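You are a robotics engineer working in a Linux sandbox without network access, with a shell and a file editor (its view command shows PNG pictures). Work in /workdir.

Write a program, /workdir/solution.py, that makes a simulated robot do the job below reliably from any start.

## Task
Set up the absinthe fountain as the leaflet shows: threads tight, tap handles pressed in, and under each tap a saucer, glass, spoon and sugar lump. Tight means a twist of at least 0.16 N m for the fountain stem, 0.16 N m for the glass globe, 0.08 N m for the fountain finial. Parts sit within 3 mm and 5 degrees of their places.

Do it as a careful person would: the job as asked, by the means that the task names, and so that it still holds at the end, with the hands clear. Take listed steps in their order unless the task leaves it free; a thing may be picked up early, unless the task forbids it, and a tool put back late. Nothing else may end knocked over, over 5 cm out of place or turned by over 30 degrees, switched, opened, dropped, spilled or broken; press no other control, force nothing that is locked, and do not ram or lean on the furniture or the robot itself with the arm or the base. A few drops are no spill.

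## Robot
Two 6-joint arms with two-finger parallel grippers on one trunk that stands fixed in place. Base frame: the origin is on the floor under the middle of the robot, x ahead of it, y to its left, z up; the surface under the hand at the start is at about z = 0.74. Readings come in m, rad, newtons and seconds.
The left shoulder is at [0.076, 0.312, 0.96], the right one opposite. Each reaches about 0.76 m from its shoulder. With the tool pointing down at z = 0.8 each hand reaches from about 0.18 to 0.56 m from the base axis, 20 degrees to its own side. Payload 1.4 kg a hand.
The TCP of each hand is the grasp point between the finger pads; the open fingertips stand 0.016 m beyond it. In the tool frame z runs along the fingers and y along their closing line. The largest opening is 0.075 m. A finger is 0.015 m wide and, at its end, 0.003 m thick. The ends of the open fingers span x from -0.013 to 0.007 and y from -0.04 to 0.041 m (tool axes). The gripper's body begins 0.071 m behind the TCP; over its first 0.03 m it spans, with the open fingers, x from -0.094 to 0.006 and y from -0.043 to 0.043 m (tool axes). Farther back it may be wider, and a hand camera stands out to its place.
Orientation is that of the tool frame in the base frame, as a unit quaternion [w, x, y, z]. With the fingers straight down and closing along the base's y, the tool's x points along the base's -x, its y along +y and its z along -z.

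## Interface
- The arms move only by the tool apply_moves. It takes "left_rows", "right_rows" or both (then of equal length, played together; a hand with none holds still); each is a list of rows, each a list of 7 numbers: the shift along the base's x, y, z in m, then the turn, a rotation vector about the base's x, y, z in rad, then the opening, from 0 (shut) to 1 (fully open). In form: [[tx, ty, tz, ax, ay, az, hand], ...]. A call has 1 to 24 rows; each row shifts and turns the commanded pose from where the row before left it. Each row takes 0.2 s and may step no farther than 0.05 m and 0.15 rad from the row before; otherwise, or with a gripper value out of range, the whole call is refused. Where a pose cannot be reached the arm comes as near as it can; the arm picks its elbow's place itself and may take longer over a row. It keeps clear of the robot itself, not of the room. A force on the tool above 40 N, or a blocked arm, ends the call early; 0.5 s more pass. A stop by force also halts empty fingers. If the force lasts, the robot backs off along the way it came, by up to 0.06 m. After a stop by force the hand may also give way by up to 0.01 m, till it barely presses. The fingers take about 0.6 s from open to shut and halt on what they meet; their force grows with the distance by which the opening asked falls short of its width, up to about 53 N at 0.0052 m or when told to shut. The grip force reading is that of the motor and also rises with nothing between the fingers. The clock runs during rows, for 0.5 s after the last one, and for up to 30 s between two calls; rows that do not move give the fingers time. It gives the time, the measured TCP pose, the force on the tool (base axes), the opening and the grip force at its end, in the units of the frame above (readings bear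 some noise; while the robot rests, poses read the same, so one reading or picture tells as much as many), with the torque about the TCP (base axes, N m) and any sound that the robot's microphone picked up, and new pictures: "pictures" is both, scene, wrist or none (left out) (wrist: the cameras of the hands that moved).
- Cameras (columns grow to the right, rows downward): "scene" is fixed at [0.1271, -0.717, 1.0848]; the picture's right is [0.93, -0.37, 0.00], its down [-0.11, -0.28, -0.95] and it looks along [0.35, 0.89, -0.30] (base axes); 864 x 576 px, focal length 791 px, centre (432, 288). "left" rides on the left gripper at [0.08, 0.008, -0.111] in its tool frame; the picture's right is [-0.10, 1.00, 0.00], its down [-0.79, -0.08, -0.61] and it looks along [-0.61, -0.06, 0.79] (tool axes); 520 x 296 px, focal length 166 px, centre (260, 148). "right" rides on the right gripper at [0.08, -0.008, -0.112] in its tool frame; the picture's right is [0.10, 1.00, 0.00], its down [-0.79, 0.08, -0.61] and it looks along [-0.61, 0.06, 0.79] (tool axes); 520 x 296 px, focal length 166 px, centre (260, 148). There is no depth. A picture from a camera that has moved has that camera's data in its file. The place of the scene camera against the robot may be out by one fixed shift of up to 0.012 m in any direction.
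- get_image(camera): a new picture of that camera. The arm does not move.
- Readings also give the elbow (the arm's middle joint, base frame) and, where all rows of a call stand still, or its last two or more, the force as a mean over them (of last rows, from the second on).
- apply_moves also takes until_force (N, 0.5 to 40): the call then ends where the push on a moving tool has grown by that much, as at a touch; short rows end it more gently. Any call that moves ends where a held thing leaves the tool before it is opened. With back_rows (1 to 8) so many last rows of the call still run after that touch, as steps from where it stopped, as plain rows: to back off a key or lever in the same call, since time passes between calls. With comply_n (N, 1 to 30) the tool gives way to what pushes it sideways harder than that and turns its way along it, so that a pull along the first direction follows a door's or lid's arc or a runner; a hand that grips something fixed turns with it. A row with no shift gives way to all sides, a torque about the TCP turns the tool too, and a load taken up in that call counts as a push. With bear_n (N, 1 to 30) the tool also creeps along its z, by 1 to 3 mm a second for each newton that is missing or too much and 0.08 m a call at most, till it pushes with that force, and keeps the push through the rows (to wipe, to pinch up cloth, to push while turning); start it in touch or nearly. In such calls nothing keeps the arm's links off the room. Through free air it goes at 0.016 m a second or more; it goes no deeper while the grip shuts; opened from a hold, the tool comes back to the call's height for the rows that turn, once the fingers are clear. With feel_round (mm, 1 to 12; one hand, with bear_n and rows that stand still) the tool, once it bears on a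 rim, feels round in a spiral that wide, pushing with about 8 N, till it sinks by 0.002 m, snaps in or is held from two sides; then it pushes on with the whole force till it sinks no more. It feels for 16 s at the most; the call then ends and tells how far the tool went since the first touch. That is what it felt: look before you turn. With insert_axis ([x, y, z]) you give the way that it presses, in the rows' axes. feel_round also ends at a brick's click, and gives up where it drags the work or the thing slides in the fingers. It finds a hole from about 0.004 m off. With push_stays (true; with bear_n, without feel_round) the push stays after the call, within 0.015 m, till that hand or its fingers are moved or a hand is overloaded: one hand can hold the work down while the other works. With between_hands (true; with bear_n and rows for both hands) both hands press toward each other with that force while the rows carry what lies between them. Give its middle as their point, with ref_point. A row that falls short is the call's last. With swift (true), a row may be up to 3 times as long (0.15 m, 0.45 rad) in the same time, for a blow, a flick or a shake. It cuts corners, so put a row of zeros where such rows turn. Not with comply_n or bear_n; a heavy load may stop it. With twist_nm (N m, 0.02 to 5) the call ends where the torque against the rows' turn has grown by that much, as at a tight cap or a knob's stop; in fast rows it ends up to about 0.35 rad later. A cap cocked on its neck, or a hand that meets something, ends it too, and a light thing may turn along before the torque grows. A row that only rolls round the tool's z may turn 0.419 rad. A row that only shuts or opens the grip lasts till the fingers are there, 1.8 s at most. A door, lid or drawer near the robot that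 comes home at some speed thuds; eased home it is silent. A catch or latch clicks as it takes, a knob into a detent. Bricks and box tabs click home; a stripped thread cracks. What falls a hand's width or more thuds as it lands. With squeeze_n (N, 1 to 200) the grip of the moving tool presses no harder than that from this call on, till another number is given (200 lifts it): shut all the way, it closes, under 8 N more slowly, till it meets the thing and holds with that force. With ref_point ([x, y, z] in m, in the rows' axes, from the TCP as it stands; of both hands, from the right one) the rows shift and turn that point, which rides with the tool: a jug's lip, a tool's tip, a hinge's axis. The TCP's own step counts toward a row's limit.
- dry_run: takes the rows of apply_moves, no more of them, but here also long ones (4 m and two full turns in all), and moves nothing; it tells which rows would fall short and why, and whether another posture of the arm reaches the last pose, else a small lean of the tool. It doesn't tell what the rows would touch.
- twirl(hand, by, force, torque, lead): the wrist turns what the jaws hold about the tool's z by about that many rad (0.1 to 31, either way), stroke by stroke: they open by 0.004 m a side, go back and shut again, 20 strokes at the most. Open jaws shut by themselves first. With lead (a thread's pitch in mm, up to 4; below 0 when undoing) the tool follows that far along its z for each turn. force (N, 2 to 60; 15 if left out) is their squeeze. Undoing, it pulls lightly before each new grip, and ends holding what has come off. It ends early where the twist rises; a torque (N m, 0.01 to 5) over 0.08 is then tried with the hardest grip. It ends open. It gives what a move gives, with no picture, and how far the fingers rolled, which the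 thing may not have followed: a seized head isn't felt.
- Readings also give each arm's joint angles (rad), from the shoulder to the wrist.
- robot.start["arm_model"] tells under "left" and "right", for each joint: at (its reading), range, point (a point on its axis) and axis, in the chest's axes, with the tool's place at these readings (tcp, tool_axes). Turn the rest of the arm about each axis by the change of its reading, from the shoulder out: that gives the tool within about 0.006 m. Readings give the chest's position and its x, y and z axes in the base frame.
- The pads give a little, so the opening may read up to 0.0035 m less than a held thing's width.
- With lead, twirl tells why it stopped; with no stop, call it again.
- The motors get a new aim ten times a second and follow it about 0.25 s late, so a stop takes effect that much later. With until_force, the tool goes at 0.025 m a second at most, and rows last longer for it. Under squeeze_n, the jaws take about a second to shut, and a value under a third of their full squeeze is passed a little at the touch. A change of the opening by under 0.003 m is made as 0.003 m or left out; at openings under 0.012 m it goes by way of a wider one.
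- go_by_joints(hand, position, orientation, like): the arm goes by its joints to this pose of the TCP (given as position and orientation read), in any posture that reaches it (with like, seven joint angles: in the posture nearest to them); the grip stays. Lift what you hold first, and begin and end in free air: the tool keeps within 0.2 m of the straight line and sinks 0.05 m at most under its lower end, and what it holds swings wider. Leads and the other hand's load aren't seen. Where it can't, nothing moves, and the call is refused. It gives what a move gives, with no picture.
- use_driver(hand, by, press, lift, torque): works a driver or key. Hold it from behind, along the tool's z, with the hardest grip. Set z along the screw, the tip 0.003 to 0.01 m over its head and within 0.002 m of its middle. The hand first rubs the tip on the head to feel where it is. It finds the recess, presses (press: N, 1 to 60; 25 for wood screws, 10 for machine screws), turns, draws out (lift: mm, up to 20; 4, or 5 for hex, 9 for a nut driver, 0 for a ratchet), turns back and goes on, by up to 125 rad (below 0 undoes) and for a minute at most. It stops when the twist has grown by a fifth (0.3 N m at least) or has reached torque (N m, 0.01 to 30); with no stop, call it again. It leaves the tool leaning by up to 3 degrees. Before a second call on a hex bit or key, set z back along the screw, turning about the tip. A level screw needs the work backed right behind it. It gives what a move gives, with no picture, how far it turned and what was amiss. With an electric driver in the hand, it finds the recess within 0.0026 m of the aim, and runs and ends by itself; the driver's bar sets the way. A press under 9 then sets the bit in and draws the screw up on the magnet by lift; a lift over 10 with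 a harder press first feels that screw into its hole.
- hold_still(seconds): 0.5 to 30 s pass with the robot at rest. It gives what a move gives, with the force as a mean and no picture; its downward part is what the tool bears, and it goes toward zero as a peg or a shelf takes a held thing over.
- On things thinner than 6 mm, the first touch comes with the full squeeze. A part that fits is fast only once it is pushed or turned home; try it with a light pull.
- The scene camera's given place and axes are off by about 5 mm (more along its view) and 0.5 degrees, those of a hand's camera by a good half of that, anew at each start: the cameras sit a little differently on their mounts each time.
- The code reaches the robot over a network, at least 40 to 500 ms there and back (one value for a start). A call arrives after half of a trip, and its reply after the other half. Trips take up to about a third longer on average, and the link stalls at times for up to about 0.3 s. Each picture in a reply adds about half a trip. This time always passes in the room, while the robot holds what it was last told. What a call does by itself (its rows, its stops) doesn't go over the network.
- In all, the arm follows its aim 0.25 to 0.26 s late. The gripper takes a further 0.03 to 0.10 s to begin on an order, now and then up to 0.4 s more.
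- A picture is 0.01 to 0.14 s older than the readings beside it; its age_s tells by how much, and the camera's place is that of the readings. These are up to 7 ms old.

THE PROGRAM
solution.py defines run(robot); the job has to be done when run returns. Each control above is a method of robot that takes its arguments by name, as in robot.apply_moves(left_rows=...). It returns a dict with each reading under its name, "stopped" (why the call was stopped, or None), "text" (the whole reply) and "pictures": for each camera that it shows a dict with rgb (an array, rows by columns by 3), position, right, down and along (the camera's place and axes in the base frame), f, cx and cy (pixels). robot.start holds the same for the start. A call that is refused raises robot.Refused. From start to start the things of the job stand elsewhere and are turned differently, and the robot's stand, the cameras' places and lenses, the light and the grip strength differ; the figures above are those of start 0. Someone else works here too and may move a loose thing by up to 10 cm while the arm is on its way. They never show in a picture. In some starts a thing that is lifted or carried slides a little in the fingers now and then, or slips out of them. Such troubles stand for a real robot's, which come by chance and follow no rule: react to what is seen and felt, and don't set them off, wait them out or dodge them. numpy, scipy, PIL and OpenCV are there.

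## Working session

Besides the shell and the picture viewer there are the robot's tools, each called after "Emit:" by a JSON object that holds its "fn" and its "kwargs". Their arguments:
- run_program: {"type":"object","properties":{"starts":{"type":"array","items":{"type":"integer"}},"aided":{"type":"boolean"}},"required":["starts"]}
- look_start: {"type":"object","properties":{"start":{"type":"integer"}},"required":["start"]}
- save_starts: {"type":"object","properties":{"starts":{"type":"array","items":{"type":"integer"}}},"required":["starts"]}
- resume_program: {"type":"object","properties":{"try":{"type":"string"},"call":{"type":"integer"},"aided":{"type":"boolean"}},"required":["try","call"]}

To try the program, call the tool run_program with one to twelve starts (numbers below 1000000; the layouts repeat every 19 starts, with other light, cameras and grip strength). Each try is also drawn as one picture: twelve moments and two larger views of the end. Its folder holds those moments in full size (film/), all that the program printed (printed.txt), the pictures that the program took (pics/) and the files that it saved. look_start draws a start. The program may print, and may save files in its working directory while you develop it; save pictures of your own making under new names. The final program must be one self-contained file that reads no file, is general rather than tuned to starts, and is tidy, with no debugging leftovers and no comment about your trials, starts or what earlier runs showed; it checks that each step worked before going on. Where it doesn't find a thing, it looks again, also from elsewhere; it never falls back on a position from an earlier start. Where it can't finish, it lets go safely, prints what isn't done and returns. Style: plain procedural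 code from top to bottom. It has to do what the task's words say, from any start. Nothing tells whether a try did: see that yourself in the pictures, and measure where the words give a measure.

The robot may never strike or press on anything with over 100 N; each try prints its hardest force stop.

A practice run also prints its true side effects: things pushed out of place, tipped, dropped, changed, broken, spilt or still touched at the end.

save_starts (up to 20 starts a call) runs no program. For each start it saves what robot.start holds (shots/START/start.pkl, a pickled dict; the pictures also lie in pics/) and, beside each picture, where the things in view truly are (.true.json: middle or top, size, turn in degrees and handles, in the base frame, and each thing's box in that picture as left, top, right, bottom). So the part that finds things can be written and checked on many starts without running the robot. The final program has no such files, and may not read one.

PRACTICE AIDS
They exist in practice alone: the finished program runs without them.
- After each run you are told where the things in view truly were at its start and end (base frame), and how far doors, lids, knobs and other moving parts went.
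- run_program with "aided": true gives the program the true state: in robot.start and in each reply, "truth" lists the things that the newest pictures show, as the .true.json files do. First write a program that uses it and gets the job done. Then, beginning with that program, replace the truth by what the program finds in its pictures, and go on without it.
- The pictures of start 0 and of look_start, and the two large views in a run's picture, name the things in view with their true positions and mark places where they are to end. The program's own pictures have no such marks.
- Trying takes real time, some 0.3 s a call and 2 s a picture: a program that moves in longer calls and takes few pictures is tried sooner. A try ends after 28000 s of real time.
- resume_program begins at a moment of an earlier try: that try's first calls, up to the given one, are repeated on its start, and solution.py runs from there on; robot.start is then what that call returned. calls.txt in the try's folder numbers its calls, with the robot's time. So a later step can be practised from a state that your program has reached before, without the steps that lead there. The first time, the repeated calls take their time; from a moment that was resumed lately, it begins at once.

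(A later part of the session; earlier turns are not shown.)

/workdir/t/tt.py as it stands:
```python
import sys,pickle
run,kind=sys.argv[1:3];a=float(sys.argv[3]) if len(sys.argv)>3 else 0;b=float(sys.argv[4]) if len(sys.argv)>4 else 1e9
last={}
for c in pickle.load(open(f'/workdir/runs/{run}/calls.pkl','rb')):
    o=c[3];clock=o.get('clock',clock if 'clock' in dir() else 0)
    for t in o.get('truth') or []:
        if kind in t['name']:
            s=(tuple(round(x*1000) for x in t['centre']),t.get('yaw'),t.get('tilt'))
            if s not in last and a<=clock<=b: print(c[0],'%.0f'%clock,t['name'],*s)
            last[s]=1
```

```bash
cd /workdir; cat src/grip.py
```

```text
def across(low, high, width, cost=0.0):
    """A hold across a round part's axis, between two heights."""
    return (0, 0, low), (0, 0, high), EY, width, cost


HOLDS = {
    "stem": [across(34, 46, 18.2, 0.3), across(80, 100, 30.4), across(105, 150, 22, 0.5), across(155, 183, 17), across(204, 206, 28.8)],
    "bar": [((0, 0, 10), (0, 0, 12), (np.sin(a), np.cos(a), 0), 35.6, 0.0) for a in rad([-35, -20, 0, 20, 35])]
           + [((28, 0, 9.2), (45, 0, 9.2), (0, np.cos(a), np.sin(a)), 9.8, 1.5) for a in rad([-30, 0, 30])],
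    "washer": [across(1.5, 1.5, 31.8)],
    "globe": [across(1, 4, 50), across(133, 138, 65.6)],
    "handle": [((0, y, 20), (0, y, 28), EX, 21.6, 0.0) for y in (-2, 2)] + [((0, 0, 26), (0, 0, 29), EY, 5.4, 0.0), across(3, 7, 9, 2.0)],
    "guard": [across(106, 110, 13.4), across(106, 110, 13.4), across(60, 90, 5.8, 0.3)],
    "lid": [across(33, 34, 4.4)],
    "crowned lid": [across(44, 47, 21.6)],
    "finial": [across(16, 19, 21.6), across(16, 19, 21.6), ((0, 0, 16.5), (0, 0, 16.5), EZ, 33, 2.0)],
    "saucer": [((0, 46, 14.5), (0, 48, 15.9), (0, -0.575, 0.818), 3.0, 0.0)],
    "glass": [across(84, 105, 62), across(84, 105, 62), across(116, 121, 67, 2.0)],
    "spoon": [((-62, 0, 1), (-50, 0, 1), EY, 10.2, 0.0), ((-22, 0, 1), (-14, 0, 1), EY, 42, 0.5)],
    "sugar": [((0, 0, 9), (0, 0, 12), EY, 15.6, 0.0)],
}
SPARES = {"saucer": (3.3, 4), "guard": (4, 6), "lid": (4, 6), "sugar": (4, 6)}
PAD = np.array([(x, 0, z) for z in (16, 13, 10, 7, 4, 0, -4, -9, -15, -22, -29) for x in np.linspace(6, -9 - 0.7 * (16 - z), 7)]) / 1000
CORNER_BALLS = [0, 4, 47, 53, 54, 58, 101, 107, -1]


def grips_of(thing, count=3600):
    """Many ways to hold a kind of thing: tool poses in its frame, with widths, openings and costs."""
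    kind = thing.kind
    if (thing.name, kind) not in S.grips:
        choice = rng.integers(len(HOLDS[kind]), size=count)
        low, high, closing, width, cost = (np.array(column, float)[choice] for column in zip(*HOLDS[kind]))
        contact, closing = (low + rng.uniform(size=(count, 1)) * (high - low)) / 1000, unit(closing) * rng.choice([-1, 1], (count, 1))
        R = tool_frame(np.cross(closing, rng.normal(size=(count, 3))), closing)
        depth = rng.choice([0.0145, 0.013, 0.012, 0.01, 0.008, 0.005, 0.001, -0.003], count)
        aside = np.where(rng.uniform(size=count) < 0.35, rng.uniform(0.0, 0.003, count), 0.25 * depth - 0.005)
        frames = pose(R, contact - R[..., 0] * aside[:, None] - R[..., 2] * depth[:, None])
        width, spare = width / 1000, rng.choice(SPARES.get(kind, (3.5, 5, 7, 7, 11)), count) / 1000

        def room(points):
            return pieces_distance(thing.shape.pieces, carry(frames, points).reshape(-1, 3)).reshape(count, -1)

        bite = room(np.concatenate([PAD + np.outer(side * width / 2, EY)[:, None] for side in (-1, 1)], 1)).min(1)
        width, opening = width - 2 * bite, np.minimum(width - 2 * bite + 2 * spare, MAX_GAP)
        free = (room(hand_balls("left", opening)) - HAND_RADII).min(1)
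        kept = (np.abs(bite) < (0.003 if kind in ("stem", "glass") else 0.0012)) & (free > (0.001 if kind in SPARES else 0.003))
        cost = cost + 4 * ramp(depth, 0.007, 0.016) ** 3 + 0.3 * ramp(depth, 0.002, -0.004) + 0.8 * ramp(free, 0.009, 0.003) + (0.5 + 300 * aside) * (aside > 0)
        S.grips[thing.name, kind] = Bag(frames=frames[kept], contact=contact[kept], width=width[kept], opening=opening[kept], cost=cost[kept])
    return S.grips[thing.name, kind]


def grip_number(grips, k):
    return Bag(frame=grips.frames[k], contact=grips.contact[k], width=grips.width[k], opening=grips.opening[k], number=k, faults=0)


def like_places(form, place, count=24):
    """The places at which a thing looks the same as at this one."""
    count = form.folds or count
    return place @ pose(axis_turn(2, np.arange(count) * 2 * np.pi / count))


def site(form, place, entry=None, skip=(), turn=0.0, slack=((0, 0),), push=0.0, count=24):
    """Where a thing is or is to go.

    It comes straight down from the height of the entry, may touch the things in skip and has then to be turned clockwise or pushed.
    Slack lists the tilts and heights at which it may be let go.
    """
    choices = [(shifted(like, lift * up()) @ turn_about(form.centre, tilt * EX), lift, 6 * abs(tilt) + 100 * lift)
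               for (tilt, lift), like in product(slack, like_places(form, place, count))]
    places, lifts, costs = map(np.array, zip(*choices))
    checks = [pose(p=np.outer((entry or 0.02) - lifts, up()))]
    checks += [np.broadcast_to(turn_about(place[:3, 3], -turn * up()), places.shape)] * (turn > 0)
    return Bag(origin=place[:3, 3], places=places, costs=costs, checks=checks, entry=entry, skip=skip, turn=turn, push=push)


def strain(form, places, contact, closing):
    """The cost of the turning load that a thing's weight puts on a grip."""
    moment = 9.81 * form.mass * np.cross(form.weight_at - contact, places[..., 2, :3])
    twisting = np.abs((moment * closing).sum(-1))
    return 5 * twisting + 25 * np.maximum(twisting - 0.12, 0) + 2 * norm(moment, axis=-1)


def posture_cost(q, reach):
    return 1.5 * ramp(reach, 0.25, 0) ** 2 + 0.15 * (q[..., 4] - np.pi / 2) ** 2 + 0.08 * q[..., 5] ** 2


def over_table(hand, T, openings):
    return (carry(inv(S.table) @ T, hand_balls(hand, openings)[:, CORNER_BALLS])[..., 2] - HAND_RADII[CORNER_BALLS]).min(1)


def hold_table(hand, thing, where, grips, allowed=None, most=1200):
    """The cost of holding a thing at each of a site's places with each of the grips."""
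    allowed = np.arange(len(grips.cost)) if allowed is None else allowed
    costs = np.full((len(where.places), len(grips.cost)), np.inf)
    T = where.places[:, None] @ grips.frames[allowed]
    q, reach = solve(hand, T)
    p, g = np.nonzero(reach > 0)
    T, q, reach, g = T[p, g], q[p, g], reach[p, g], allowed[g]
    for check in where.checks:
        reach = np.minimum(reach, solve(hand, check[p] @ T)[1])
    cost = where.costs[p] + grips.cost[g] / 2 + strain(thing.shape, where.places[p], grips.contact[g], grips.frames[g, :3, 1])
    for failed in S.failures:
        cost = cost + 2 * ramp(norm((T - failed)[:, :3] * (1, 1, 1, 5), axis=(1, 2)), 0.7, 0.2)
    if where.push:
        torque = where.push * jacobian(hand, q, where.origin)[:, 5]
        reach, cost = np.minimum(reach, within_limits(told_joints(hand, q, torque))), cost + 0.6 * norm(torque[:, 3:], axis=1)
    kept = np.nonzero((over_table(hand, T, grips.opening[g]) > 0) & (reach > 0))[0]
    kept = kept[np.argsort((cost + posture_cost(q, reach))[kept] + rng.exponential(1.0, len(kept)))[:3 * most]]
    for some in np.split(kept, range(most // 2, len(kept), most // 2)):
        if len(some) and np.isfinite(costs).sum() < most / 4:
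            spare = np.minimum(reach[some], laden_room(hand, q[some], thing.shape, where.places[p[some]], MAX_LAG if where.entry else MAX_LIFT_LAG))
            room = clearance(hand, q[some], grips.opening[g[some]], (thing.name,), load=None, partner=False)
            if thing.shape.size < 0.06:
                room = np.minimum(room, clearance(hand, q[some], grips.width[g[some]], (thing.name,), load=None, partner=False))
            total = cost[some] + posture_cost(q[some], spare) + 2 * ramp(room, 0.008, 0) ** 3
            costs[p[some], g[some]] = np.where((room > 0) & (spare > 0), total, np.inf)
    return costs


def hold_costs(hand, thing, where, allowed=None, most=1200):
    """For each grip of a thing, the least cost of holding it so at a site, and at which of the site's places."""
    costs = hold_table(hand, thing, where, grips_of(thing), allowed, most)
    return costs.min(0), where.places[costs.argmin(0)]


def passage(hand, thing, place, grip, where):
    """How the empty hand gets to a thing at a place, and how the thing gets away from there; or None."""
    T, kept = place @ grip.frame, (thing.pose, thing.in_hand, S.held[hand])
    thing.pose, S.held[hand] = place, None
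    empty = way_out(hand, T, grip.opening)
    thing.in_hand, S.held[hand] = inv(grip.frame), thing
    loaded = None
    if empty and where.entry is None:
        loaded = way_out(hand, T, grip.width, True, where.skip)
    elif empty:
        rise = where.entry - (place[:3, 3] - where.origin) @ up()
        shifts = np.outer(np.linspace(0, rise, int(rise / 0.008) + 2)[1:], up())
        turned = [turn_about(place[:3, 3], -share * where.turn * up()) @ shifted(T, shifts[0]) for share in (0.3, 0.6, 1)]
        q, reach = solve(hand, np.concatenate([shifted(T, shifts), turned]))
        room = min(clearance(hand, q, grip.width, load=None, partner=False).min(),
                   clearance(hand, q, grip.width, where.skip, partner=False).min())
        loaded = Bag(shifts=shifts, cost=posture_cost(q, reach).max() / 2 + 2 * ramp(room, 0.005, 0) ** 2) if reach.min() > 0 and room > 0.0005 else None
    thing.pose, thing.in_hand, S.held[hand] = kept
    return Bag(place=place, in_hand=inv(grip.frame), origin=where.origin, empty=empty.shifts, loaded=loaded.shifts, cost=empty.cost + loaded.cost) if loaded else None


def best_move(hand, thing, here, source, there, target, tries=14):
    """The best grip that works at two sites, given the hold costs of both."""
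    grips, total, best = grips_of(thing), source[0] + target[0], None
    for _ in range(tries):
        k = total.argmin()
        if total[k] >= (best.cost - 1.2 if best else np.inf):
            break
        grip = grip_number(grips, k)
        start = passage(hand, thing, source[1][k], grip, here)
        end = start and passage(hand, thing, target[1][k], grip, there)
        if end and (not best or total[k] + start.cost + end.cost < best.cost):
            best = Bag(hand=hand, grip=grip, start=start, end=end, site=there, onward=[], cost=total[k] + start.cost + end.cost)
        total = total + 0.5 * (norm(source[1][:, :3] @ grips.frames - source[1][k, :3] @ grip.frame, axis=(1, 2)) < 0.25)
        total[k] = np.inf
    return best


def direct_move(thing, here, there, targets):
    """The best move of a thing between two sites by either hand, given the hold costs at the second; or None."""
    moves = [best_move(hand, thing, here, hold_costs(hand, thing, here, np.nonzero(np.isfinite(target[0]))[0]), there, target)
             for hand, target in targets.items()]
    return min(filter(None, moves), key=lambda move: move.cost, default=None)


def free_spots(thing, lean=0.0, count=5000):
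    """Places on the table, or in a recess of the plinth, where a thing could be put down, if need be leaning by an angle."""
    form, plinth = thing.shape, S.things["plinth"]
    rests = [pose(axis_turn(1, tilt)) @ rest for rest in form.rests[:2 if thing.hand or thing.pose[2, 2] < 0.9 else form.usual] for tilt in (-lean, lean)]
    rests = np.array([pose(p=-carry(rest, form.links[:, 0])[:, 2].min() * EZ) @ rest for rest in rests])
    x, y = (rng.uniform(-1, 1, (count, 2)) * TABLE_HALF).T
    places = on_table(x, y, rng.uniform(-np.pi, np.pi, count), rests[rng.integers(len(rests), size=count)])
    points = carry(places, form.skin[::len(form.skin) // 50 + 1])
    local = carry(inv(S.table), points)
    inside = ((np.abs(local[..., :2]) < TABLE_HALF - 0.025).all(-1) | (local[..., 2] > 0.012)).all(1) & (local[..., 0].max(1) < TABLE_HALF[0] - 0.04)
    places = places[inside][room_for(points[inside], 0.0, (thing.name, "room")) > 0.015]
    recesses = [plinth.pose @ at(x, 0, 15) for x in (-118, 118) if thing.kind in ("globe", "stem", "glass", "guard", "crowned lid")]
    return np.array([r for r in recesses if room_for(carry(r, form.skin), 0.0, (thing.name, "room", "plinth")) > 0.015] + list(places[:1000]))


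def spot_site(thing, spot):
    return site(thing.shape, spot, 0.03, ("room", "plinth"), slack=[(0, 0), (0, 0.003), (0, 0.007)][:3 if thing.hand else 1])


def likely_grips(costs, count=60):
    return np.argsort(costs + rng.exponential(0.5, len(costs)))[:min(count, np.isfinite(costs).sum())]


def promise(thing, spots, holds, draws=50):
    """A quick guess at the cost of holding a thing at each of many spots with a grip that also works at another site."""
    grips, result = grips_of(thing), np.full(len(spots), np.inf)
    spins = like_places(thing.shape, np.eye(4))
    for hand, (costs, _) in holds.items():
        if np.isfinite(costs).any():
            g = rng.choice(likely_grips(costs), (len(spots), draws))
            T = spots[:, None] @ spins[rng.integers(len(spins), size=g.shape)] @ grips.frames[g]
            q, reach = solve(hand, T)
            s, d = np.nonzero(reach > 0.05)
            cost = costs[g[s, d]] + posture_cost(q[s, d], reach[s, d]) + grips.cost[g[s, d]] / 2
            np.minimum.at(result, s, np.where(over_table(hand, T[s, d], grips.opening[g[s, d]]) > 0, cost, np.inf))
    return result


def link(thing, there, holds):
    """The hand that holds a thing best both at a site and at the one of the hold costs, with that cost and its hold costs there."""
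    held = {hand: hold_costs(hand, thing, there, likely_grips(costs), 40) for hand, (costs, _) in holds.items()}
    hand = min(held, key=lambda hand: (held[hand][0] + holds[hand][0]).min())
    return Bag(hand=hand, held=held[hand], cost=(held[hand][0] + holds[hand][0]).min())


def plan_move(thing, goal, depth=1):
    """The next move that brings a thing to its goal: straight there, or to a free spot from which it gets on better."""
    engaged = norm(thing.pose[:3, 3] - goal.origin) < 0.015
    here = site(thing.shape, thing.pose, goal.entry if engaged else None, goal.skip if engaged else (), count=36)
    targets = {hand: hold_costs(hand, thing, goal) for hand in HANDS}
    moves = [direct_move(thing, here, goal, targets)]
    for meant in thing.onward[-1:]:
        source, target = (hold_costs(meant.hand, thing, where, np.array([meant.grip.number])) for where in (here, goal))
        moves.append(best_move(meant.hand, thing, here, source, goal, target))
    best = min(filter(None, moves), key=lambda move: move.cost, default=None)
    limit = best.cost if best else np.inf
    if limit < 7 + 3 * len(thing.onward):
        return best
    sources, spots = {hand: hold_costs(hand, thing, here) for hand in HANDS}, free_spots(thing)
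    for hand, source in sources.items():
        move = best_move(hand, thing, here, source, goal, hold_costs(hand, thing, goal, np.nonzero(np.isfinite(source[0]))[0]), 8)
        if move and move.cost < limit:
            best, limit = move, move.cost
    ahead, stops = promise(thing, spots, targets), []
    guesses = promise(thing, spots, sources) + ahead
    for k in np.argsort(guesses + rng.exponential(0.7, len(spots)))[:min(np.isfinite(guesses).sum(), 60)]:
        there = spot_site(thing, spots[k])
        first = link(thing, there, sources)
        last = link(thing, there, targets) if first.cost < np.inf else first
        stops += [(first.cost + last.cost, there, first, last)] * bool(last.cost < np.inf)
        if len(stops) == 16:
            break
    for cost, there, first, last in sorted(stops, key=lambda stop: stop[0]):
        move = max(first.cost, last.cost) + 2.5 < limit and best_move(first.hand, thing, here, sources[first.hand], there, first.held, 6)
        onward = move and best_move(last.hand, thing, there, last.held, goal, targets[last.hand], 6)
        total = np.hypot(move.cost, onward.cost) + 2 if onward else np.inf
        if total < limit:
            best, limit, move.onward = move, total, [onward]
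    if best is None and depth and any(np.isfinite(costs).any() for costs, _ in sources.values()):
        for k in np.argsort(ahead + 2 * (spots[:, 2, 2] < 0.9) + 4 * norm(spots[:, :3, 3] - thing.pose[:3, 3], axis=1) + rng.exponential(0.5, len(spots)))[:4]:
            best = best or plan_move(thing, spot_site(thing, spots[k]), 0)
    return best


def landing(thing, where):
    """How a held thing gets to a site with the grip as it is, or None."""
    grip = thing.grip
    grip.frame = inv(thing.in_hand)
    single = Bag(frames=grip.frame[None], contact=grip.contact[None], width=np.array([grip.width]), opening=np.array([grip.opening]), cost=np.zeros(1))
    costs, best = hold_table(thing.hand, thing, where, single)[:, 0], None
    for k in np.argsort(costs)[:8]:
        way = costs[k] < (best.cost - 0.3 if best else np.inf) and passage(thing.hand, thing, where.places[k], grip, where)
        if way and (not best or way.cost + costs[k] < best.cost):
            best, way.cost = way, way.cost + costs[k]
    return best


def turning_grip(thing, push):
    """The hand, the grip and the start of the best long clockwise stroke round a standing thing."""
    grips, step, best = grips_of(thing), rad(10), None
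    some = np.nonzero((grips.width > 0.02) & (grips.opening > grips.width + 0.007))[0]
    some = some[np.argsort(grips.cost[some] + rng.exponential(0.5, len(some)))[:90]]
    places = thing.pose @ pose(axis_turn(2, -step * np.arange(36)))
    for hand in HANDS:
        q, reach = solve(hand, places[:, None] @ grips.frames[some])
        torque = push * jacobian(hand, q, thing.pose[:3, 3])[..., 5, :]
        good = (np.minimum(reach, 0.05 + within_limits(told_joints(hand, q, torque))) > 0.08) & (np.abs(q - np.roll(q, 1, 0)).max(-1) < 0.45)
        if good.any():
            openings = np.broadcast_to(grips.opening[some], good.shape)[good]
            good[good] = clearance(hand, q[good], openings, (thing.name,), partner=False) > 0.003
        runs = np.cumprod([np.roll(good, -k, 0) for k in range(18)], 0)
        effort = (runs * [np.roll(posture_cost(q, reach) + 0.6 * norm(torque[..., 3:], axis=-1), -k, 0) for k in range(18)]).max(0)
        costs = 60 / (runs.sum(0) + 0.1) + grips.cost[some] + effort
        for start, k in zip(*np.unravel_index(np.argsort(costs, None)[:12], costs.shape)):
            grip, count = grip_number(grips, some[k]), runs[:, start, k].sum()
            way = count > 3 and costs[start, k] < (best.cost if best else np.inf) and way_out(hand, places[start] @ grip.frame, grip.opening)
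            if way and (not best or costs[start, k] + way.cost < best.cost):
                best = Bag(hand=hand, grip=grip, place=places[start], empty=way.shifts, angles=step * np.arange(count), cost=costs[start, k] + way.cost)
    if best is None:
        raise Trouble(f"no hand can turn the {thing.name}")
    return best
```

```bash
cd /workdir; cat src/look.py; cat t/h.py t/x25.py
```

```text
LEAST_SUPPORT = {"glass": 0.22, "globe": 0.18, "guard": 0.22, "saucer": 0.22, "spoon": 0.26, "handle": 0.17}
SEAT_SUPPORT = {**LEAST_SUPPORT, "spoon": 0.29, "sugar": 0.3, "washer": 0.33}


def look(hand):
    send(hand, [aimed(hand)])
    return snap(hand)


def viewpoint(hand, point, rise, shun=(), skip=(), near=0.12, facing=(), count=6000):
    """Joint angles at which a hand's camera has a clear, near view of a point, or None.

    It looks down by about the angle of rise and across the shunned directions, and keeps off the other arm at the joint angles it faces.
    """
    bearing = np.arctan2(point[1] - 0.3 * SIDE[hand], point[0] - 0.06)
    R = aim(bearing + rng.uniform(-1.5, 1.5, count), rng.uniform(-0.4, 1.9, count), rng.normal(size=count) * 0.6)
    ray = unit(np.c_[rng.uniform(-0.9, 0.9, count), rng.uniform(-0.6, -0.17, count), np.ones(count)]) * near * 4 ** rng.uniform(size=(count, 1))
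    T = pose(R, point - (R @ carry(S.mount[hand], ray)[..., None])[..., 0])
    q, reach = solve(hand, T)
    eyes = carry(T, S.mount[hand][:3, 3])
    ways = unit(eyes - point)
    cost = np.log(norm(ray, axis=1)) + np.abs(np.arcsin(ways[:, 2]) - rise) + 0.6 * norm(ray[:, :2] / ray[:, 2:] + (0, 0.33), axis=1) + 0.3 * posture_cost(q, reach)
    cost += sum(1.2 * np.maximum(ways @ unit(way), 0) ** 2 for way in shun)
    others = [arm_balls(other(hand), angles, gap(other(hand))) for angles in [joints(other(hand)), *facing]]
    skip = (*skip, *[thing.name for thing in S.held.values() if thing])
    order = np.nonzero(reach > 0.02)[0]
    for some in np.array_split(order[np.argsort(cost[order])], len(order) // 160 + 1):
        if len(some):
            line = point + (eyes[some, None] - point) * np.linspace(0.12, 0.9, 20)[:, None]
            sight = np.minimum(room_for(line, 0.0, skip), room_between(line, 0.0, others[0]))
            cost[some] += ramp(sight, 0.018, 0.004)
            some = some[sight > 0.004]
        if len(some):
            balls = arm_balls(hand, q[some], gap(hand))
            some = some[(clearance(hand, q[some]) > 0.025) & (np.min([room_between(balls, RADII, arm) for arm in others], 0) > 0.04)]
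        if len(some):
            return q[some[cost[some].argmin()]]
    return None


def resting(thing, shift=0.003):
    """The guess that a thing rests where it was last seen."""
    tilt, turn = (0.004, 0.03) if thing.parent or thing.kind == "plinth" else (0.01 if thing.pose[:3, 2] @ up() > 0.99 else 0.03, 0.1)
    return guess(thing.shape, thing.pose, doubt(thing.pose, shift, 0.0012, tilt, turn, up()), [thing.name])


def holding(thing, start=None):
    """The guess that a thing is still in the hand, though it may have turned about the closing line and slid down between the pads."""
    start = thing.in_hand if start is None else start
    A, down = np.kron(np.eye(2), start[:3, :3].T), np.r_[0, 0, 0, up() @ tool(thing.hand)[:3, :3] * (1, 0, 1)]
    A[3:, :3] = np.cross(thing.grip.contact, start[:3, :3]).T
    spread = np.diag(np.square([0.015, 0.03, 0.015, 0.0012, 0.0008, 0.0012])) + 0.002 ** 2 * np.outer(down, down)
    return guess(thing.shape, start, A @ spread @ A.T, [thing.name], thing.hand)


def borne_out(thing, result):
    """Whether the newest pictures that show enough of a fitted thing agree with it."""
    shown = result.counts >= 15
    newest = shown & (result.times > result.times[shown].max(initial=0) - 2)
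    return not shown.any() or min(result.support, 1.4 * result.each[newest].max()) > LEAST_SUPPORT.get(thing.kind, 0.22)


def difference(form, a, b):
    """How far apart (m) and how turned (rad) two places of a shape are, leaving out what its symmetry hides."""
    off = inv(a) @ b
    spin, span = np.arctan2(off[1, 0] - off[0, 1], off[0, 0] + off[1, 1]), 2 * np.pi / max(form.folds, 1)
    tilt = np.arccos(np.clip(off[2, 2], -1, 1))
    return norm(carry(off, form.centre) - form.centre), np.hypot(tilt, ((spin + span / 2) % span - span / 2) * (form.folds > 0))


def shift_thing(thing, place):
    """Sets a thing's place, and takes along what is mounted on it."""
    for child in [t for t in S.things.values() if t.parent is thing]:
        shift_thing(child, place @ inv(thing.pose) @ child.pose)
    thing.pose = place


def check_place(thing, views, shift=0.003):
    """Fits a resting thing anew; a finial on its lid is found by the lid."""
    thing = thing.parent if thing.kind == "finial" and thing.parent else thing
    result = fit([resting(thing, shift)], views, (shift + 0.001, shift, 0.002, 0.001, 0.0005, 0.0003))
    note("place", thing, result, views)  # dev
    if borne_out(thing, result):
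        shift_thing(thing, result.place)
    elif not (thing.parent and GLASS in thing.shape.paints):
        lose(family(thing)[-1], "is not where it was")


def check_neighbours(thing, views):
    """Makes sure that the larger loose parts round a thing are still where they were."""
    for each in list(S.things.values()):
        loose = each.kind in HOLDS and not (each in family(thing) or each.parent or each.hand or each.absent)
        if loose and each.shape.size > 0.03 and (thing.name, each.name) not in S.doubted and norm(horizontal(middle(each) - middle(thing))) < 0.25:
            result = fit([resting(each)], views, (0.004, 0.002, 0.001, 0.0005))
            if result.counts.max() >= 30 and result.each[result.counts >= 30].max() < (0.22 if each.kind == "glass" else 0.17):
                note("neighbour", each, result, views)  # dev
                S.doubted.add((thing.name, each.name))
                lose(each, "has been moved")


def hold_scan(thing, views):
    """Likely ways for a thing to sit in the fingers after it has turned and slid, each with how far-fetched it is."""
    contact, down = carry(thing.in_hand, thing.grip.contact), -unit(up() @ tool(thing.hand)[:3, :3] * (1, 0, 1))
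    turns = np.linspace(-1.3, 1.3, 2 * int(np.clip(thing.shape.size / 0.0025, 12, 24)) + 1)
    side = np.linspace(-1, 1, 41) * min(0.04, thing.shape.size)
    slides = np.stack(np.meshgrid(side, 0, side, indexing="ij"), -1)[:, 0]
    starts = [turn_about(contact, turn * EY) @ thing.in_hand for turn in turns]
    sums = np.array([sum(edge_scores(view, thing.shape, view.tools[thing.hand] @ start, slides @ view.tools[thing.hand][:3, :3].T, 70)
                         for view in views) for start in starts])
    odd = 0.03 * np.abs(turns)[:, None, None] + 0.3 * norm(slides, axis=-1) + 1.5 * norm(slides - np.maximum(slides @ down, 0)[..., None] * down, axis=-1)
    scores = sums[:, 0] / (sums[:, 1] + 3000) - 0.6 * odd
    peaks = np.argwhere(scores == ndimage.maximum_filter(scores, 5))
    return [(shifted(starts[k], slides[i, j]), odd[k, i, j]) for k, i, j in peaks[np.argsort(-scores[tuple(peaks.T)])[:6]]]


def check_hold(thing, views):
    """Finds how a thing sits in the hand."""
    grip, contact = thing.grip, carry(thing.in_hand, thing.grip.contact)
    result = fit([holding(thing)], views, (0.005, 0.003, 0.002, 0.001, 0.0005, 0.0003), 0.002)
    note("hold", thing, result, views)  # dev
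    loosened = abs(gap(thing.hand) - grip.width) > 0.0006
    if loosened or result.support < 0.33:
        tries = [(fit([holding(thing, start)], views, (0.003, 0.002, 0.001, 0.0005, 0.0003), 0.002), odd) for start, odd in hold_scan(thing, views)]
        merit, best = max(((t.support * min(1, t.counts.sum() / 40) - odd, t) for t, odd in tries), key=lambda pair: pair[0])
        if merit > (1.05 if loosened else 1.25) * result.support + 0.01:
            note("hold again", thing, best, views)  # dev
            result = best
    thing.in_hand, grip.contact, grip.width = result.place, carry(inv(result.place), contact), gap(thing.hand)
    grip.opening = min(max(grip.opening, grip.width + 0.007), MAX_GAP)


def glance(point, count, height=None, skip=()):
    """New pictures of a point from several sides; the hands keep clear of whatever may stand round it up to a height."""
    views, ways = [], []
    hands = sorted(HANDS, key=lambda hand: (bool(S.held[hand]), abs(point[1] - 0.3 * SIDE[hand])))
    for rise in np.resize([0.8, 1.2, 0.6] if height else [0.4, 0.8], count):
        add_thing("unknown", KEEP_OFF, pose(S.table[:3, :3], point + (height or 0) * up())).absent = not height
        goals = ((hand, viewpoint(hand, point, rise, ways, ["unknown", *skip], 0.18 if height else 0.14)) for hand in hands)
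        hand, goal = next(((hand, goal) for hand, goal in goals if goal is not None), (None, None))
        del S.things["unknown"]
        path = hand and plan_route(hand, goal, 0.028)
        if path is not None:
            go(hand, path)
            views.append(look(hand))
            ways.append(views[-1].pose[:3, 3] - point)
    return views


def seat_scan(thing, views, reach):
    """The place at which a thing shows best if it has been turned on its seat, and shifted within a reach."""
    side, span = np.arange(-reach, reach + 0.001, 0.002), 2 * np.pi / thing.shape.folds if thing.shape.folds else 0.0
    shifts = np.stack(np.meshgrid(side, side), -1).reshape(-1, 2) @ S.table[:3, :2].T
    places = thing.pose @ pose(axis_turn(2, np.linspace(-span / 2, span / 2, int(span * thing.shape.size / 0.003) + 1)))
    sums = np.array([sum((edge_scores(view, thing.shape, place, shifts, 100) for view in views), np.zeros((2, len(shifts)))) for place in places])
    S.fields.clear()
    turn, shift = np.unravel_index((sums[:, 0] / (sums[:, 1] + 3000)).argmax(), (len(places), len(shifts)))
    return shifted(places[turn], shifts[shift])


def find_bar(bar):
    """Finds how the tap bar is turned on the stem, and gives the pictures that show it."""
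    views = glance(middle(bar), 3, skip=[t.name for t in S.things.values() if family(t)[-1] is family(bar)[-1]])
    shift_thing(bar, seat_scan(bar, views, 0.0))
    check_place(bar, views, 0.002)
    return views


def relocate(thing):
    """Looks for a lost thing round its last place, and then farther and farther off."""
    spot, views, thing.sought = carry(inv(S.table), middle(thing))[:2], [], False
    members = [t.name for t in S.things.values() if family(t)[-1] is thing]
    for hand in HANDS:
        if not S.held[hand]:
            park(hand)
    for reach in (0.12, 0.25, 1.3)[min(thing.misses // 2, 2):]:
        low, high = np.clip([spot - reach, spot + reach], -TABLE_HALF - 0.02, TABLE_HALF + 0.02)
        xs, ys = (np.linspace(a, b, 2 * int(np.ceil((b - a) / 0.26)) + 1)[1::2] for a, b in zip(low, high))
        for y, x in product(ys, xs):
            views += glance(carry(S.table, np.array([x, y, 0.02])), 4 if reach < 0.2 else 2, min(2 * thing.shape.size, 0.15) - 0.02, members)
        for thorough in (False, True):
            result = search(thing.kind, views, low, high, members, thorough)
            S.fields.clear()
            result and note("found %.2f" % result.score, thing, result, best_views(views, carry(result.start, thing.shape.centre), 8))  # dev
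            if result and result.score > 1.3 * LEAST_SUPPORT.get(thing.kind, 0.22):
                shift_thing(thing, min(like_places(thing.shape, result.place), key=lambda place: norm(place - thing.pose)))
                thing.lost, thing.absent, thing.misses = False, False, thing.misses + 1
                if "bar" in members[1:]:
                    find_bar(S.things["bar"])
                return
    thing.lost, thing.absent = False, True
import pickle,time,traceback
np.set_printoptions(precision=1,suppress=True,linewidth=220)
START=int(os.getcwd().split('start')[-1].split('_')[0]) if 'start' in os.getcwd() else 0
LOGF=open('log.txt','a');CALLS=[];COUNT=[0];KEPT=[]
def log(*a): print('%5.0f'%S.now['clock'],*a,file=LOGF,flush=True)
class Counted:
    def __init__(s,r): s.r=r;s.start=r.start;s.Refused=r.Refused
    def __getattr__(s,n):
        def f(**k):
            out=getattr(s.r,n)(**k);COUNT[0]+=1;remember(out)
            CALLS.append((COUNT[0],n,k,{a:b for a,b in out.items() if a not in('pictures','arm_model','text')},{h:S.aim[h].copy() for h in HANDS}))
            extra=[l for l in out['text'].split('\n') if l and not l.startswith(('left_','right_','clock','chest','left joints allow','right joints allow','stops so far','head pan'))]
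            if extra and n!='get_image': log('   #%d'%COUNT[0],n,' | '.join(extra)[:260])
            return out
        return f
def load_state(point):
    d=pickle.load(open(point,'rb'));things=d.pop('things');held=d.pop('held');COUNT[0]=d.pop('count');d.pop('last');S.__dict__.update(d);S.things={}
    for n,t in things.items(): add_thing(n,SURROUNDINGS if n=='room' else SHAPES[t['kind']],t['pose']).__dict__.update(t)
    for t in S.things.values(): t.parent=S.things.get(t.parent)
    S.held={h:S.things.get(n) for h,n in held.items()}
def restore(robot,point=None):
    begin(Counted(robot))
    if point:
        load_state(point);return
    d=pickle.load(open(f'/workdir/runs/{"006" if START<12 else "008"}_start{START}/survey.pkl','rb'))
    S.offset,S.flex,S.mount=d['offset'],d['flex'],d['mount'];S.things={}
    S.table,P=pickle.load(open(f'/workdir/t/found{START}.pkl','rb'))
    for n,p in P.items(): add_thing(n,SHAPES[n.rstrip(' 12')],p)
    add_thing('room',SURROUNDINGS,S.table)
    pl=S.things['plinth']
    if pl.pose[1,0]>0: pl.pose=pl.pose@at(turn=(0,0,180))
def things_state():
    return {n:{k:(v.name if k=='parent' and v else v) for k,v in t.__dict__.items() if k not in('shape','onward')} for n,t in S.things.items() if n=='room' or t.kind in SHAPES}
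def checkpoint(name):
    d={k:v for k,v in S.__dict__.items() if k not in('robot','now','views','fields','grips','things','held','pairs')}
    d['things']=things_state();d['held']={h:t and t.name for h,t in S.held.items()};d['count']=COUNT[0];d['last']=S.now if 'pictures' not in S.now else {k:v for k,v in S.now.items() if k!='pictures'}
    name+='_%d'%COUNT[0]*os.path.exists(f'cp_{name}.pkl');pickle.dump(d,open(f'cp_{name}.pkl','wb'));log('checkpoint',name,'call',COUNT[0],'cpu %.0f'%time.process_time())
SHOTS=[]
def shot(v,items,X,r,label='',skip=()):
    z=unit(X-v.pose[:3,3]);x=unit(np.cross(z,EZ));T=pose(np.stack([x,np.cross(z,x),z],1),X);xs=np.linspace(-r,r,320);ys=xs[30:290];eye=v.pose[:3,3]
    u=np.float32(project(v,carry(T,np.stack([*np.meshgrid(xs,ys),np.zeros((len(ys),len(xs)))],-1)))[0]);im=cv2.remap(v.rgb,u[...,0],u[...,1],cv2.INTER_CUBIC)
    for form,place in items:
        e=edges_in(v,form,place,screens_before(v,carry(place,form.centre),form.size,skip),most=150);d=e.points-eye;L=carry(inv(T),eye+d*(((X-eye)@z)/(d@z))[:,None])
        for a,b,_ in L: cv2.circle(im,(int((a-xs[0])/(xs[1]-xs[0])*16),int((b-ys[0])/(xs[1]-xs[0])*16)),11,(0,255,0),-1,cv2.LINE_AA,4)
    os.makedirs('ov',exist_ok=True);cv2.putText(im,'%d %s'%(len(SHOTS),label),(3,14),0,.45,(255,255,0),1);cv2.imwrite('ov/%03d.jpg'%len(SHOTS),im[...,::-1]);SHOTS.append(label)
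def note(what,thing,r,views):
    k=len(SHOTS);os.makedirs('fits',exist_ok=True)
    for v,f in list(zip(views,r.frames))[-2 if what in('align','inspect') else -1:]: shot(v,[(r.form,f@r.place)],carry(f@r.place,r.form.centre),r.form.size*1.15+.006,what+' '+thing.name,r.skip)
    for v in views:
        if not hasattr(v,'saved'): v.saved=len(KEPT);KEPT.append(1);pickle.dump({a:(cv2.imencode('.png',b)[1] if a in('rgb','mask') else b) for a,b in v.__dict__.items()},open('fits/v%03d.pkl'%v.saved,'wb'))
    pickle.dump(dict(what=what,name=thing.name,start=r.start,place=r.place,prior=r.prior,hand=r.hand,views=[v.saved for v in views],things=things_state(),table=S.table),open('fits/f%03d.pkl'%k,'wb'))
    log('  [%d]'%k,what,thing.name,dpose(r.start,r.place),'sup',(r.each*100).astype(int),r.counts.astype(int))
def dpose(A,B):
    return ('d%s r%s'%((B[:3,3]-A[:3,3])*1000,np.degrees(rotvec(B[:3,:3]@A[:3,:3].T)))).replace('  ',' ').replace('[ ','[')
def felt(hand):
    return 'F%s M%s gap %.1f grip %.0f'%(np.array(S.now.get(hand+'_mean force',S.now[hand+'_force'])),S.now[hand+'_moment'],gap(hand)*1000,S.now[hand+'_grip_force'])
def told(m):
    p=lambda w:np.degrees(np.arcsin(-(w.place@m.grip.frame)[2,2]))
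    return '%s c%.1f at %s w%.0f/%.0f p%.0f/%.0f to %s'%(m.hand,m.cost,m.grip.contact*1000,m.grip.width*1000,m.grip.opening*1000,p(m.start),p(m.end),m.end.place[:3,3]*1000)
whole=run;WATCH=[]
def watch():
    r=S.robot.get_image(camera='scene');p=dict(r['pictures']['scene']);p['rgb']=cv2.imencode('.jpg',np.asarray(p['rgb'],np.uint8),[cv2.IMWRITE_JPEG_QUALITY,95])[1];os.makedirs('watch',exist_ok=True)
    pickle.dump(dict(picture=p,truth=r.get('truth'),clock=S.now['clock'],q={h:joints(h) for h in HANDS},gaps={h:gap(h) for h in HANDS},table=S.table,things={n:{k:v for k,v in t.items() if k not in('planned','grip')} for n,t in things_state().items()}),open('watch/%03d.pkl'%len(WATCH),'wb'));WATCH.append(1)
def run(robot):
    try: main(robot)
    except Exception: log(traceback.format_exc());print(traceback.format_exc()[-150:])
    log('end cpu %.0f'%time.process_time());pickle.dump(CALLS,open('calls.pkl','wb'))
def truth_now():
    S.now=r=S.robot.apply_moves(left_rows=[[0,0,0,0,0,0,min(1,S.gap['left']/MAX_GAP)]],right_rows=[[0,0,0,0,0,0,min(1,S.gap['right']/MAX_GAP)]],pictures='both');return r.get('truth',[])
def tr(*names):
    r=S.robot.apply_moves(left_rows=[[0,0,0,0,0,0,S.gap['left']/MAX_GAP]],pictures='scene');S.now=r
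    return ' '.join('%s %s %s/%s'%(t['name'].split()[-1],np.rint(np.array(t['centre'])*1000).astype(int),t.get('yaw'),t.get('tilt')) for t in r.get('truth',[]) if t['name'].split()[-1] in names)
_relocate=relocate;LOST=[0,14]
def relocate(thing):
    LOST[0]+=1
    if time.process_time()>1000 or LOST[0]>LOST[1]: raise RuntimeError('cpu')
    _relocate(thing)
TRUE={}
def remember(out):
    for t in out.get('truth') or []:
        k=t['name'].split()[-1];L=TRUE.setdefault(k,[]);c=np.array(t['centre'])
        L[:]=[u for u in L if k in('saucer','glass','spoon','lump','handle') and norm(np.array(u['centre'])-c)>.011]+[t]
def true_of(thing):
    L=TRUE.get({'sugar':'lump','crowned lid':'lid'}.get(thing.kind,thing.kind),[])
    if not L or 'plinth' not in TRUE: return None,None
    shift=np.array(TRUE['plinth'][0]['centre'])-middle(S.things['plinth']);t=min(L,key=lambda t:norm(np.array(t['centre'])-shift-middle(thing)));c=np.array(t['centre'][:2])
    if thing.kind=='spoon': y=rad(t['yaw']);u=np.array([np.cos(y),np.sin(y)]);c=c+.0319*u*np.sign(u[0])
    return c,t
_check_seat=check_seat
def check_seat(thing,*a):
    parent=thing.parent
    try: return _check_seat(thing,*a)
    finally:
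        c,t=true_of(thing);p,_=true_of(parent)
        if c is not None and p is not None:
            o,pl=true_of(S.things['plinth']);y=rad(pl['yaw']);ax=np.array([np.cos(y),np.sin(y)]);ax*=-np.sign(ax[1]);n=thing.name[-1]
            nom=o+ax*({'handle':.086}.get(thing.kind,.118))*{'1':1,'2':-1}.get(n,0)
            log('  TRUE',thing.name,'par',(c-(nom if thing.kind in('saucer','handle') else p))*1000,'nom',(c-nom)*1000,'z %.0f yaw %.0f tilt %s'%((t['centre'][2]-pl['centre'][2])*1000,(t.get('yaw',0)-pl['yaw']+45)%90-45,t.get('tilt')))
def main(robot):
    whole(Counted(robot))
    checkpoint('end')
```

```bash
cd /workdir; cat t/L.sh; t/L.sh 044_start38 1550 2100 200 | head -120
```

```text
#!/bin/bash
# L.sh run t0 t1 [width]
awk -v a=$2 -v b=$3 '$1>=a && $1<=b' /workdir/runs/$1/log.txt | grep -v "checkpoint\|stroke" | sed 's/  */ /g; s/\[ /[/g' | cut -c1-${4:-150}
 1561 [136] hold guard d[0.1 -0.1 -1.3] r[0. 0.8 -0.1] sup [46 39] [129 142]
 1561 [137] align guard d[-0. -0. -0.2] r[0. 0.2 -0. ] sup [46 39] [128 140]
 1561 [139] align globe d[-1.2 -1.9 -0.2] r[0. -0. 0.] sup [0 24] [0 134]
 1566 [141] align guard d[-0.1 -0. -0. ] r[0. 0.1 -0. ] sup [47 35] [129 148]
 1566 [143] align globe d[0.5 0.2 0.1] r[-0. 0. -0.] sup [95 28] [25 115]
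 1574 dab [0. 0. 0.] [0.1 -0.5 -0. ] h 104.7 mouth 109.5 F[2. 0. 1.2] M[0.0, 0.05, -0.01] gap 12.9 grip 31
 1575 at 91.5 push 0.0 [0.8 -0.5 92.4] F[1.3 0. 0.5] M[-0.01, 0.03, 0.0] gap 12.9 grip 32
 1577 at 66.5 push 0.0 [1.7 0.2 69.3] F[0.8 0.1 0.9] M[-0.01, 0.05, 0.0] gap 12.9 grip 31
 1579 at 41.5 push 0.0 [1.9 0.1 44.9] F[0.8 0.3 0.3] M[0.02, 0.01, 0.0] gap 12.9 grip 31
 1581 at 16.5 push 0.0 [3.6 0.5 18.7] F[1.3 -0.3 0.4] M[-0.04, 0.02, 0.02] gap 12.9 grip 31
 1583 at 0.0 push 0.0 [3.7 0.9 4.6] F[0.7 -0.4 0.2] M[0.0, 0.05, 0.01] gap 12.9 grip 31
 1585 dab [0. 0. 0.] [-0.3 0.6 0. ] h 1.6 mouth 4.6 F[0.3 -0.5 -0.1] M[0.01, 0.02, 0.01] gap 12.9 grip 31
 1598 [145] align guard d[-0.5 -0.4 -0.3] r[-0.1 -0.1 0.2] sup [35 35 48] [143 150 128]
 1598 [147] align globe d[-0.5 0.8 1. ] r[-0. -0.1 -0. ] sup [30 40 44] [212 208 106]
 1604 hover [0.3 -0.4 0.6] F[-0.5 0.4 -0.3] M[-0.01, 0.03, 0.01] gap 12.9 grip 31
 1609 [149] inspect guard d[-1.4 0.4 0.9] r[0.4 1.1 0. ] sup [38 42] [86 165]
 1609 [151] inspect globe d[-0.4 0.4 -0.6] r[-0.1 -0.1 -0. ] sup [34 42] [102 205]
 1609 off [-1. -0.1 1.5] 1.3 deg
 1627 [153] inspect guard d[1. -0.2 1. ] r[0.3 0.6 0. ] sup [40 39 40 28 43] [82 168 190 158 112]
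 1627 [155] inspect globe d[0.3 0.1 -0.4] r[-0.1 -0.1 -0.1] sup [33 41 35 40 59] [105 207 150 147 100]
 1627 off [0.7 -0.3 1.4] 0.8 deg
 1627 TRUE guard par [2. -1.] nom [2. -1.] z 313 yaw -13 tilt 0
 1627 ===== finial left c1.4 at [0. 0. 17.5] w22/44 p51/40 to [511. -17.1 767.7] final
 1645 [157] place finial d[-0.3 1. -0.1] r[0.1 -0.1 1.7] sup [41] [66]
 1647 [158] place finial d[0.4 0.3 -0.3] r[0.4 -0.4 0.8] sup [41 40] [63 90]
 1656 [159] place finial d[0.4 -1. -0.5] r[0.3 -0.3 -1.3] sup [39 39 38] [61 93 101]
 1660 shut, expected 21.6 F[0.4 -0.2 0.2] M[-0.04, 0.02, 0.02] gap 20.6 grip 26
 1663 [160] hold finial d[-0.5 0.1 -0.3] r[0.1 0.5 -0.1] sup [40] [92]
 1677 [161] hold finial d[0.5 0. -0.7] r[0.1 0.3 -0.1] sup [31 33] [88 57]
 1677 [162] align finial d[0.6 0. -0.9] r[0.1 0.1 -0.1] sup [31 37] [91 50]
 1677 [164] align lid d[1.9 1.1 0.3] r[0.1 0. 0.1] sup [45 49] [147 95]
 1688 [166] align finial d[-0.1 -0.2 0. ] r[0.1 0. -0.1] sup [29 38] [91 45]
 1688 [168] align lid d[-0.7 -0.6 0.3] r[-0.1 0.1 -0. ] sup [47 50] [147 79]
 1696 dab [0. 0. 0.] [-0.6 -0. 0. ] h 0.3 mouth 4.1 F[-0.7 -0.1 -0.5] M[0.02, 0.02, -0.01] gap 20.4 grip 31
 1700 ===== tighten finial right c4.6 [0. 0. 18.] 17 pitch 61
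 1712 [170] place lid d[1.9 3.1 0.1] r[-0.2 0.1 -0.1] sup [61] [97]
 1720 [171] place lid d[0.4 -0.6 0.1] r[-0.1 0.1 -0. ] sup [59 57] [100 99]
 1745 TROUBLE a pose is out of the right arm's reach
 1748 ===== tighten finial right c5.1 [0. 0. 18.] 15 pitch 61
 1756 [172] place lid d[-6.7 -4.2 -0.6] r[0.1 0.1 0. ] sup [30] [93]
 1759 [173] place lid d[-4.4 -2.2 -0.8] r[0.1 0.3 0. ] sup [50 36] [87 89]
 1759 TROUBLE the finial lies otherwise than was thought
 1759 ===== tighten finial right c4.8 [0. 0. 18.] 16 pitch 61
 1762 [174] place lid d[1.5 1.1 0.4] r[-0.2 0.1 0.1] sup [63] [99]
 1762 TROUBLE a pose is out of the right arm's reach
 1762 ===== tighten finial right c5.0 [0. 0. 18.7] 16 pitch 57
 1764 [175] place lid d[1.2 -3. -1.3] r[0. 0.1 -0. ] sup [56] [90]
 1764 settle blocked [5.2 -1.7 13.4] [3.9 1.2 13.3] F[2.4 1.4 -1.4] M[-0.05, 0.0, -0.01] gap 43.5 grip 0
 1768 [176] place lid d[-0.7 2.4 0.2] r[-0.3 0.2 0.2] sup [56 57] [89 94]
 2025 TROUBLE a pose is out of the right arm's reach
 2029 ===== tighten finial right c5.4 [0. 0. 18.8] 14 pitch 59
 2037 [177] place lid d[-2.8 1.3 0.4] r[0. -0.1 0.1] sup [54] [89]
 2039 [178] place lid d[-0.9 0.4 0.8] r[-0.1 -0.3 0.3] sup [51 58] [89 99]
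 2044 [179] place lid d[-0.2 0.1 0.3] r[-0.1 -0.3 0.2] sup [54 57 57] [87 101 98]
```

```bash
cd /workdir; awk '$1>=1700 && $1<=2300' runs/044_start38/log.txt | grep -v "place lid" | sed 's/  */ /g; s/\[ /[/g' | cut -c1-170 | head -70; python3 t/tt.py 044_start38 lid 1600 2800 | head -40
```

```text
 1700 checkpoint finial_started call 1057 cpu 88
 1700 ===== tighten finial right c4.6 [0. 0. 18.] 17 pitch 61
 1741 stroke 0.05 0.04 0.05 0.05 0.01 0.04 0.04 -0.03 [-19.8 -15.5 -24.1] F[0.9 1. 7.6] M[-0.03, -0.3, -0.02] gap 20.6 grip 42
 1745 TROUBLE a pose is out of the right arm's reach
 1748 checkpoint finial_started_1086 call 1086 cpu 88
 1748 ===== tighten finial right c5.1 [0. 0. 18.] 15 pitch 61
 1759 TROUBLE the finial lies otherwise than was thought
 1759 checkpoint finial_started_1093 call 1093 cpu 89
 1759 ===== tighten finial right c4.8 [0. 0. 18.] 16 pitch 61
 1762 TROUBLE a pose is out of the right arm's reach
 1762 checkpoint finial_started_1096 call 1096 cpu 89
 1762 ===== tighten finial right c5.0 [0. 0. 18.7] 16 pitch 57
 1764 settle blocked [5.2 -1.7 13.4] [3.9 1.2 13.3] F[2.4 1.4 -1.4] M[-0.05, 0.0, -0.01] gap 43.5 grip 0
 1792 stroke 0.04 0.07 0.06 0.05 0.03 0.08 0.00 0.01 [-7.4 -1. -1.4] F[-5. -3.8 13.5] M[0.24, -0.22, -0.04] gap 20.3 grip 41
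 1822 stroke 0.07 0.04 0.02 0.04 0.03 0.03 0.01 0.02 [-2.2 -1.1 0. ] F[0.2 -0.9 13.3] M[0.14, 0.0, 0.01] gap 20.2 grip 41
 1856 stroke 0.06 0.09 0.05 0.06 0.05 0.04 0.02 0.04 [4.4 2.5 0. ] F[0.8 -2.3 12.6] M[-0.03, 0.16, 0.05] gap 20.4 grip 41
 1892 stroke 0.07 0.06 0.08 0.06 0.09 0.04 0.06 0.04 [0.2 5.1 0.4] F[-2.2 -1.6 12.8] M[0.16, -0.15, 0.01] gap 20.2 grip 41
 1926 stroke 0.06 0.06 0.06 0.10 0.06 0.06 0.03 -0.03 [1.9 8.4 1.1] F[2.4 2.1 13.4] M[-0.08, 0.17, 0.0] gap 20.4 grip 41
 1959 stroke 0.02 0.03 0.07 -0.01 0.02 0.06 0.06 0.04 [-1.5 -4.3 2.2] F[-1.2 -2.6 14.2] M[0.35, -0.24, 0.02] gap 20.3 grip 41
 1990 stroke 0.07 0.06 0.06 0.09 0.06 0.06 0.03 0.03 [11.5 -1.1 2.3] F[3. 1.3 13.3] M[-0.11, 0.13, 0.03] gap 20.4 grip 41
 2021 stroke 0.06 0.04 0.03 0.05 0.08 0.06 0.04 0.04 [5.1 1.8 1.8] F[0.3 -0.9 11.6] M[-0.05, -0.07, 0.04] gap 20.4 grip 41
 2025 TROUBLE a pose is out of the right arm's reach
 2029 checkpoint finial_started_1254 call 1254 cpu 90
 2029 ===== tighten finial right c5.4 [0. 0. 18.8] 14 pitch 59
 2062 stroke 0.07 0.06 0.04 0.06 0.04 -0.04 0.05 [0.2 1.3 0.6] F[-0.6 -1. 13.2] M[0.14, -0.07, 0.02] gap 20.4 grip 41
 2089 stroke 0.02 0.06 0.05 0.07 0.04 0.05 -0.04 [-0.1 2.7 1. ] F[3.1 2. 13.7] M[-0.02, 0.17, -0.02] gap 20.4 grip 42
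 2116 stroke 0.05 0.05 0.06 0.07 0.06 0.01 0.05 [2.7 2.1 0.3] F[2.8 2.3 14.5] M[0.17, -0.22, 0.06] gap 20.7 grip 42
 2141 stroke 0.01 0.04 0.02 0.06 0.01 0.05 0.02 [0.9 0.8 1.3] F[2.9 1.2 14.2] M[0.11, 0.11, 0.03] gap 20.4 grip 41
 2166 stroke 0.05 0.07 0.06 0.01 0.03 0.03 -0.05 [-7.4 -7. -9. ] F[2.2 2.1 13.1] M[0.06, 0.0, -0.04] gap 20.3 grip 41
 2192 stroke 0.03 0.06 0.03 0.04 0.04 -0.02 -0.05 [-13.1 -9.6 -22.5] F[2.4 1.4 10.1] M[-0.09, 0.03, -0.04] gap 20.4 grip 41
 2196 TROUBLE a pose is out of the right arm's reach
 2200 checkpoint finial_started_1349 call 1349 cpu 91
 2200 ===== tighten finial left c5.2 [0. 0. 18.8] 15 pitch 59
 2242 stroke 0.06 0.05 0.05 0.05 0.02 0.04 0.04 [1.1 -1.2 3.1] F[-1.8 0.4 13.2] M[-0.06, -0.17, 0.02] gap 20.4 grip 42
 2269 stroke 0.04 0.04 0.02 0.04 0.04 -0.02 0.02 -0.01 [-0.6 -1.8 1.9] F[3.3 -1.8 13. ] M[0.14, 0.01, 0.0] gap 20.7 grip 42
 2295 stroke -0.01 0.02 0.06 0.05 0.02 0.02 0.04 0.05 [1.3 -0.1 2.3] F[-0.3 0.5 11.7] M[0.01, -0.06, 0.05] gap 20.4 grip 41
1055 1696 fountain lid (501, -23, 759) -90.0 1
1056 1698 fountain lid (501, -23, 758) -90.0 0
1072 1724 fountain lid (501, -23, 759) -91.0 0
1073 1726 fountain lid (501, -23, 758) -91.0 0
1082 1741 fountain lid (502, -23, 759) -92.0 1
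1083 1743 fountain lid (499, -24, 759) -92.0 1
1084 1745 fountain lid (499, -25, 758) -92.0 0
1107 1774 fountain lid (499, -25, 759) -92.0 0
1108 1776 fountain lid (497, -26, 759) -95.0 0
1109 1778 fountain lid (497, -21, 759) -107.0 0
1112 1782 fountain lid (498, -21, 758) -115.0 0
1113 1784 fountain lid (499, -23, 759) -127.0 0
1114 1785 fountain lid (497, -25, 759) -139.0 0
1115 1787 fountain lid (499, -25, 758) -147.0 0
1118 1791 fountain lid (498, -23, 759) -151.0 0
1119 1792 fountain lid (497, -22, 759) -154.0 0
1120 1795 fountain lid (497, -21, 759) -154.0 1
1121 1796 fountain lid (497, -21, 758) -154.0 0
1126 1807 fountain lid (495, -22, 759) -154.0 0
1127 1809 fountain lid (495, -22, 758) -154.0 0
1137 1829 fountain lid (495, -22, 758) -152.0 0
1138 1833 fountain lid (496, -22, 758) -152.0 0
1141 1837 fountain lid (493, -22, 759) -152.0 1
1142 1839 fountain lid (494, -18, 759) -162.0 1
1143 1840 fountain lid (495, -13, 759) -172.0 0
1146 1844 fountain lid (499, -13, 758) 177.0 0
1149 1848 fountain lid (500, -13, 759) 174.0 0
1152 1851 fountain lid (503, -18, 759) 158.0 0
1153 1853 fountain lid (503, -19, 759) 152.0 0
1154 1855 fountain lid (503, -19, 758) 151.0 0
1155 1856 fountain lid (503, -19, 759) 151.0 0
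1156 1859 fountain lid (499, -22, 759) 150.0 1
1157 1860 fountain lid (499, -22, 758) 150.0 0
1158 1864 fountain lid (502, -22, 758) 154.0 0
1159 1867 fountain lid (502, -21, 758) 155.0 0
1161 1870 fountain lid (497, -24, 759) 155.0 0
1162 1872 fountain lid (497, -23, 759) 154.0 0
1165 1876 fountain lid (497, -21, 759) 150.0 0
1166 1878 fountain lid (497, -21, 758) 149.0 0
1169 1881 fountain lid (497, -20, 758) 147.0 0
```

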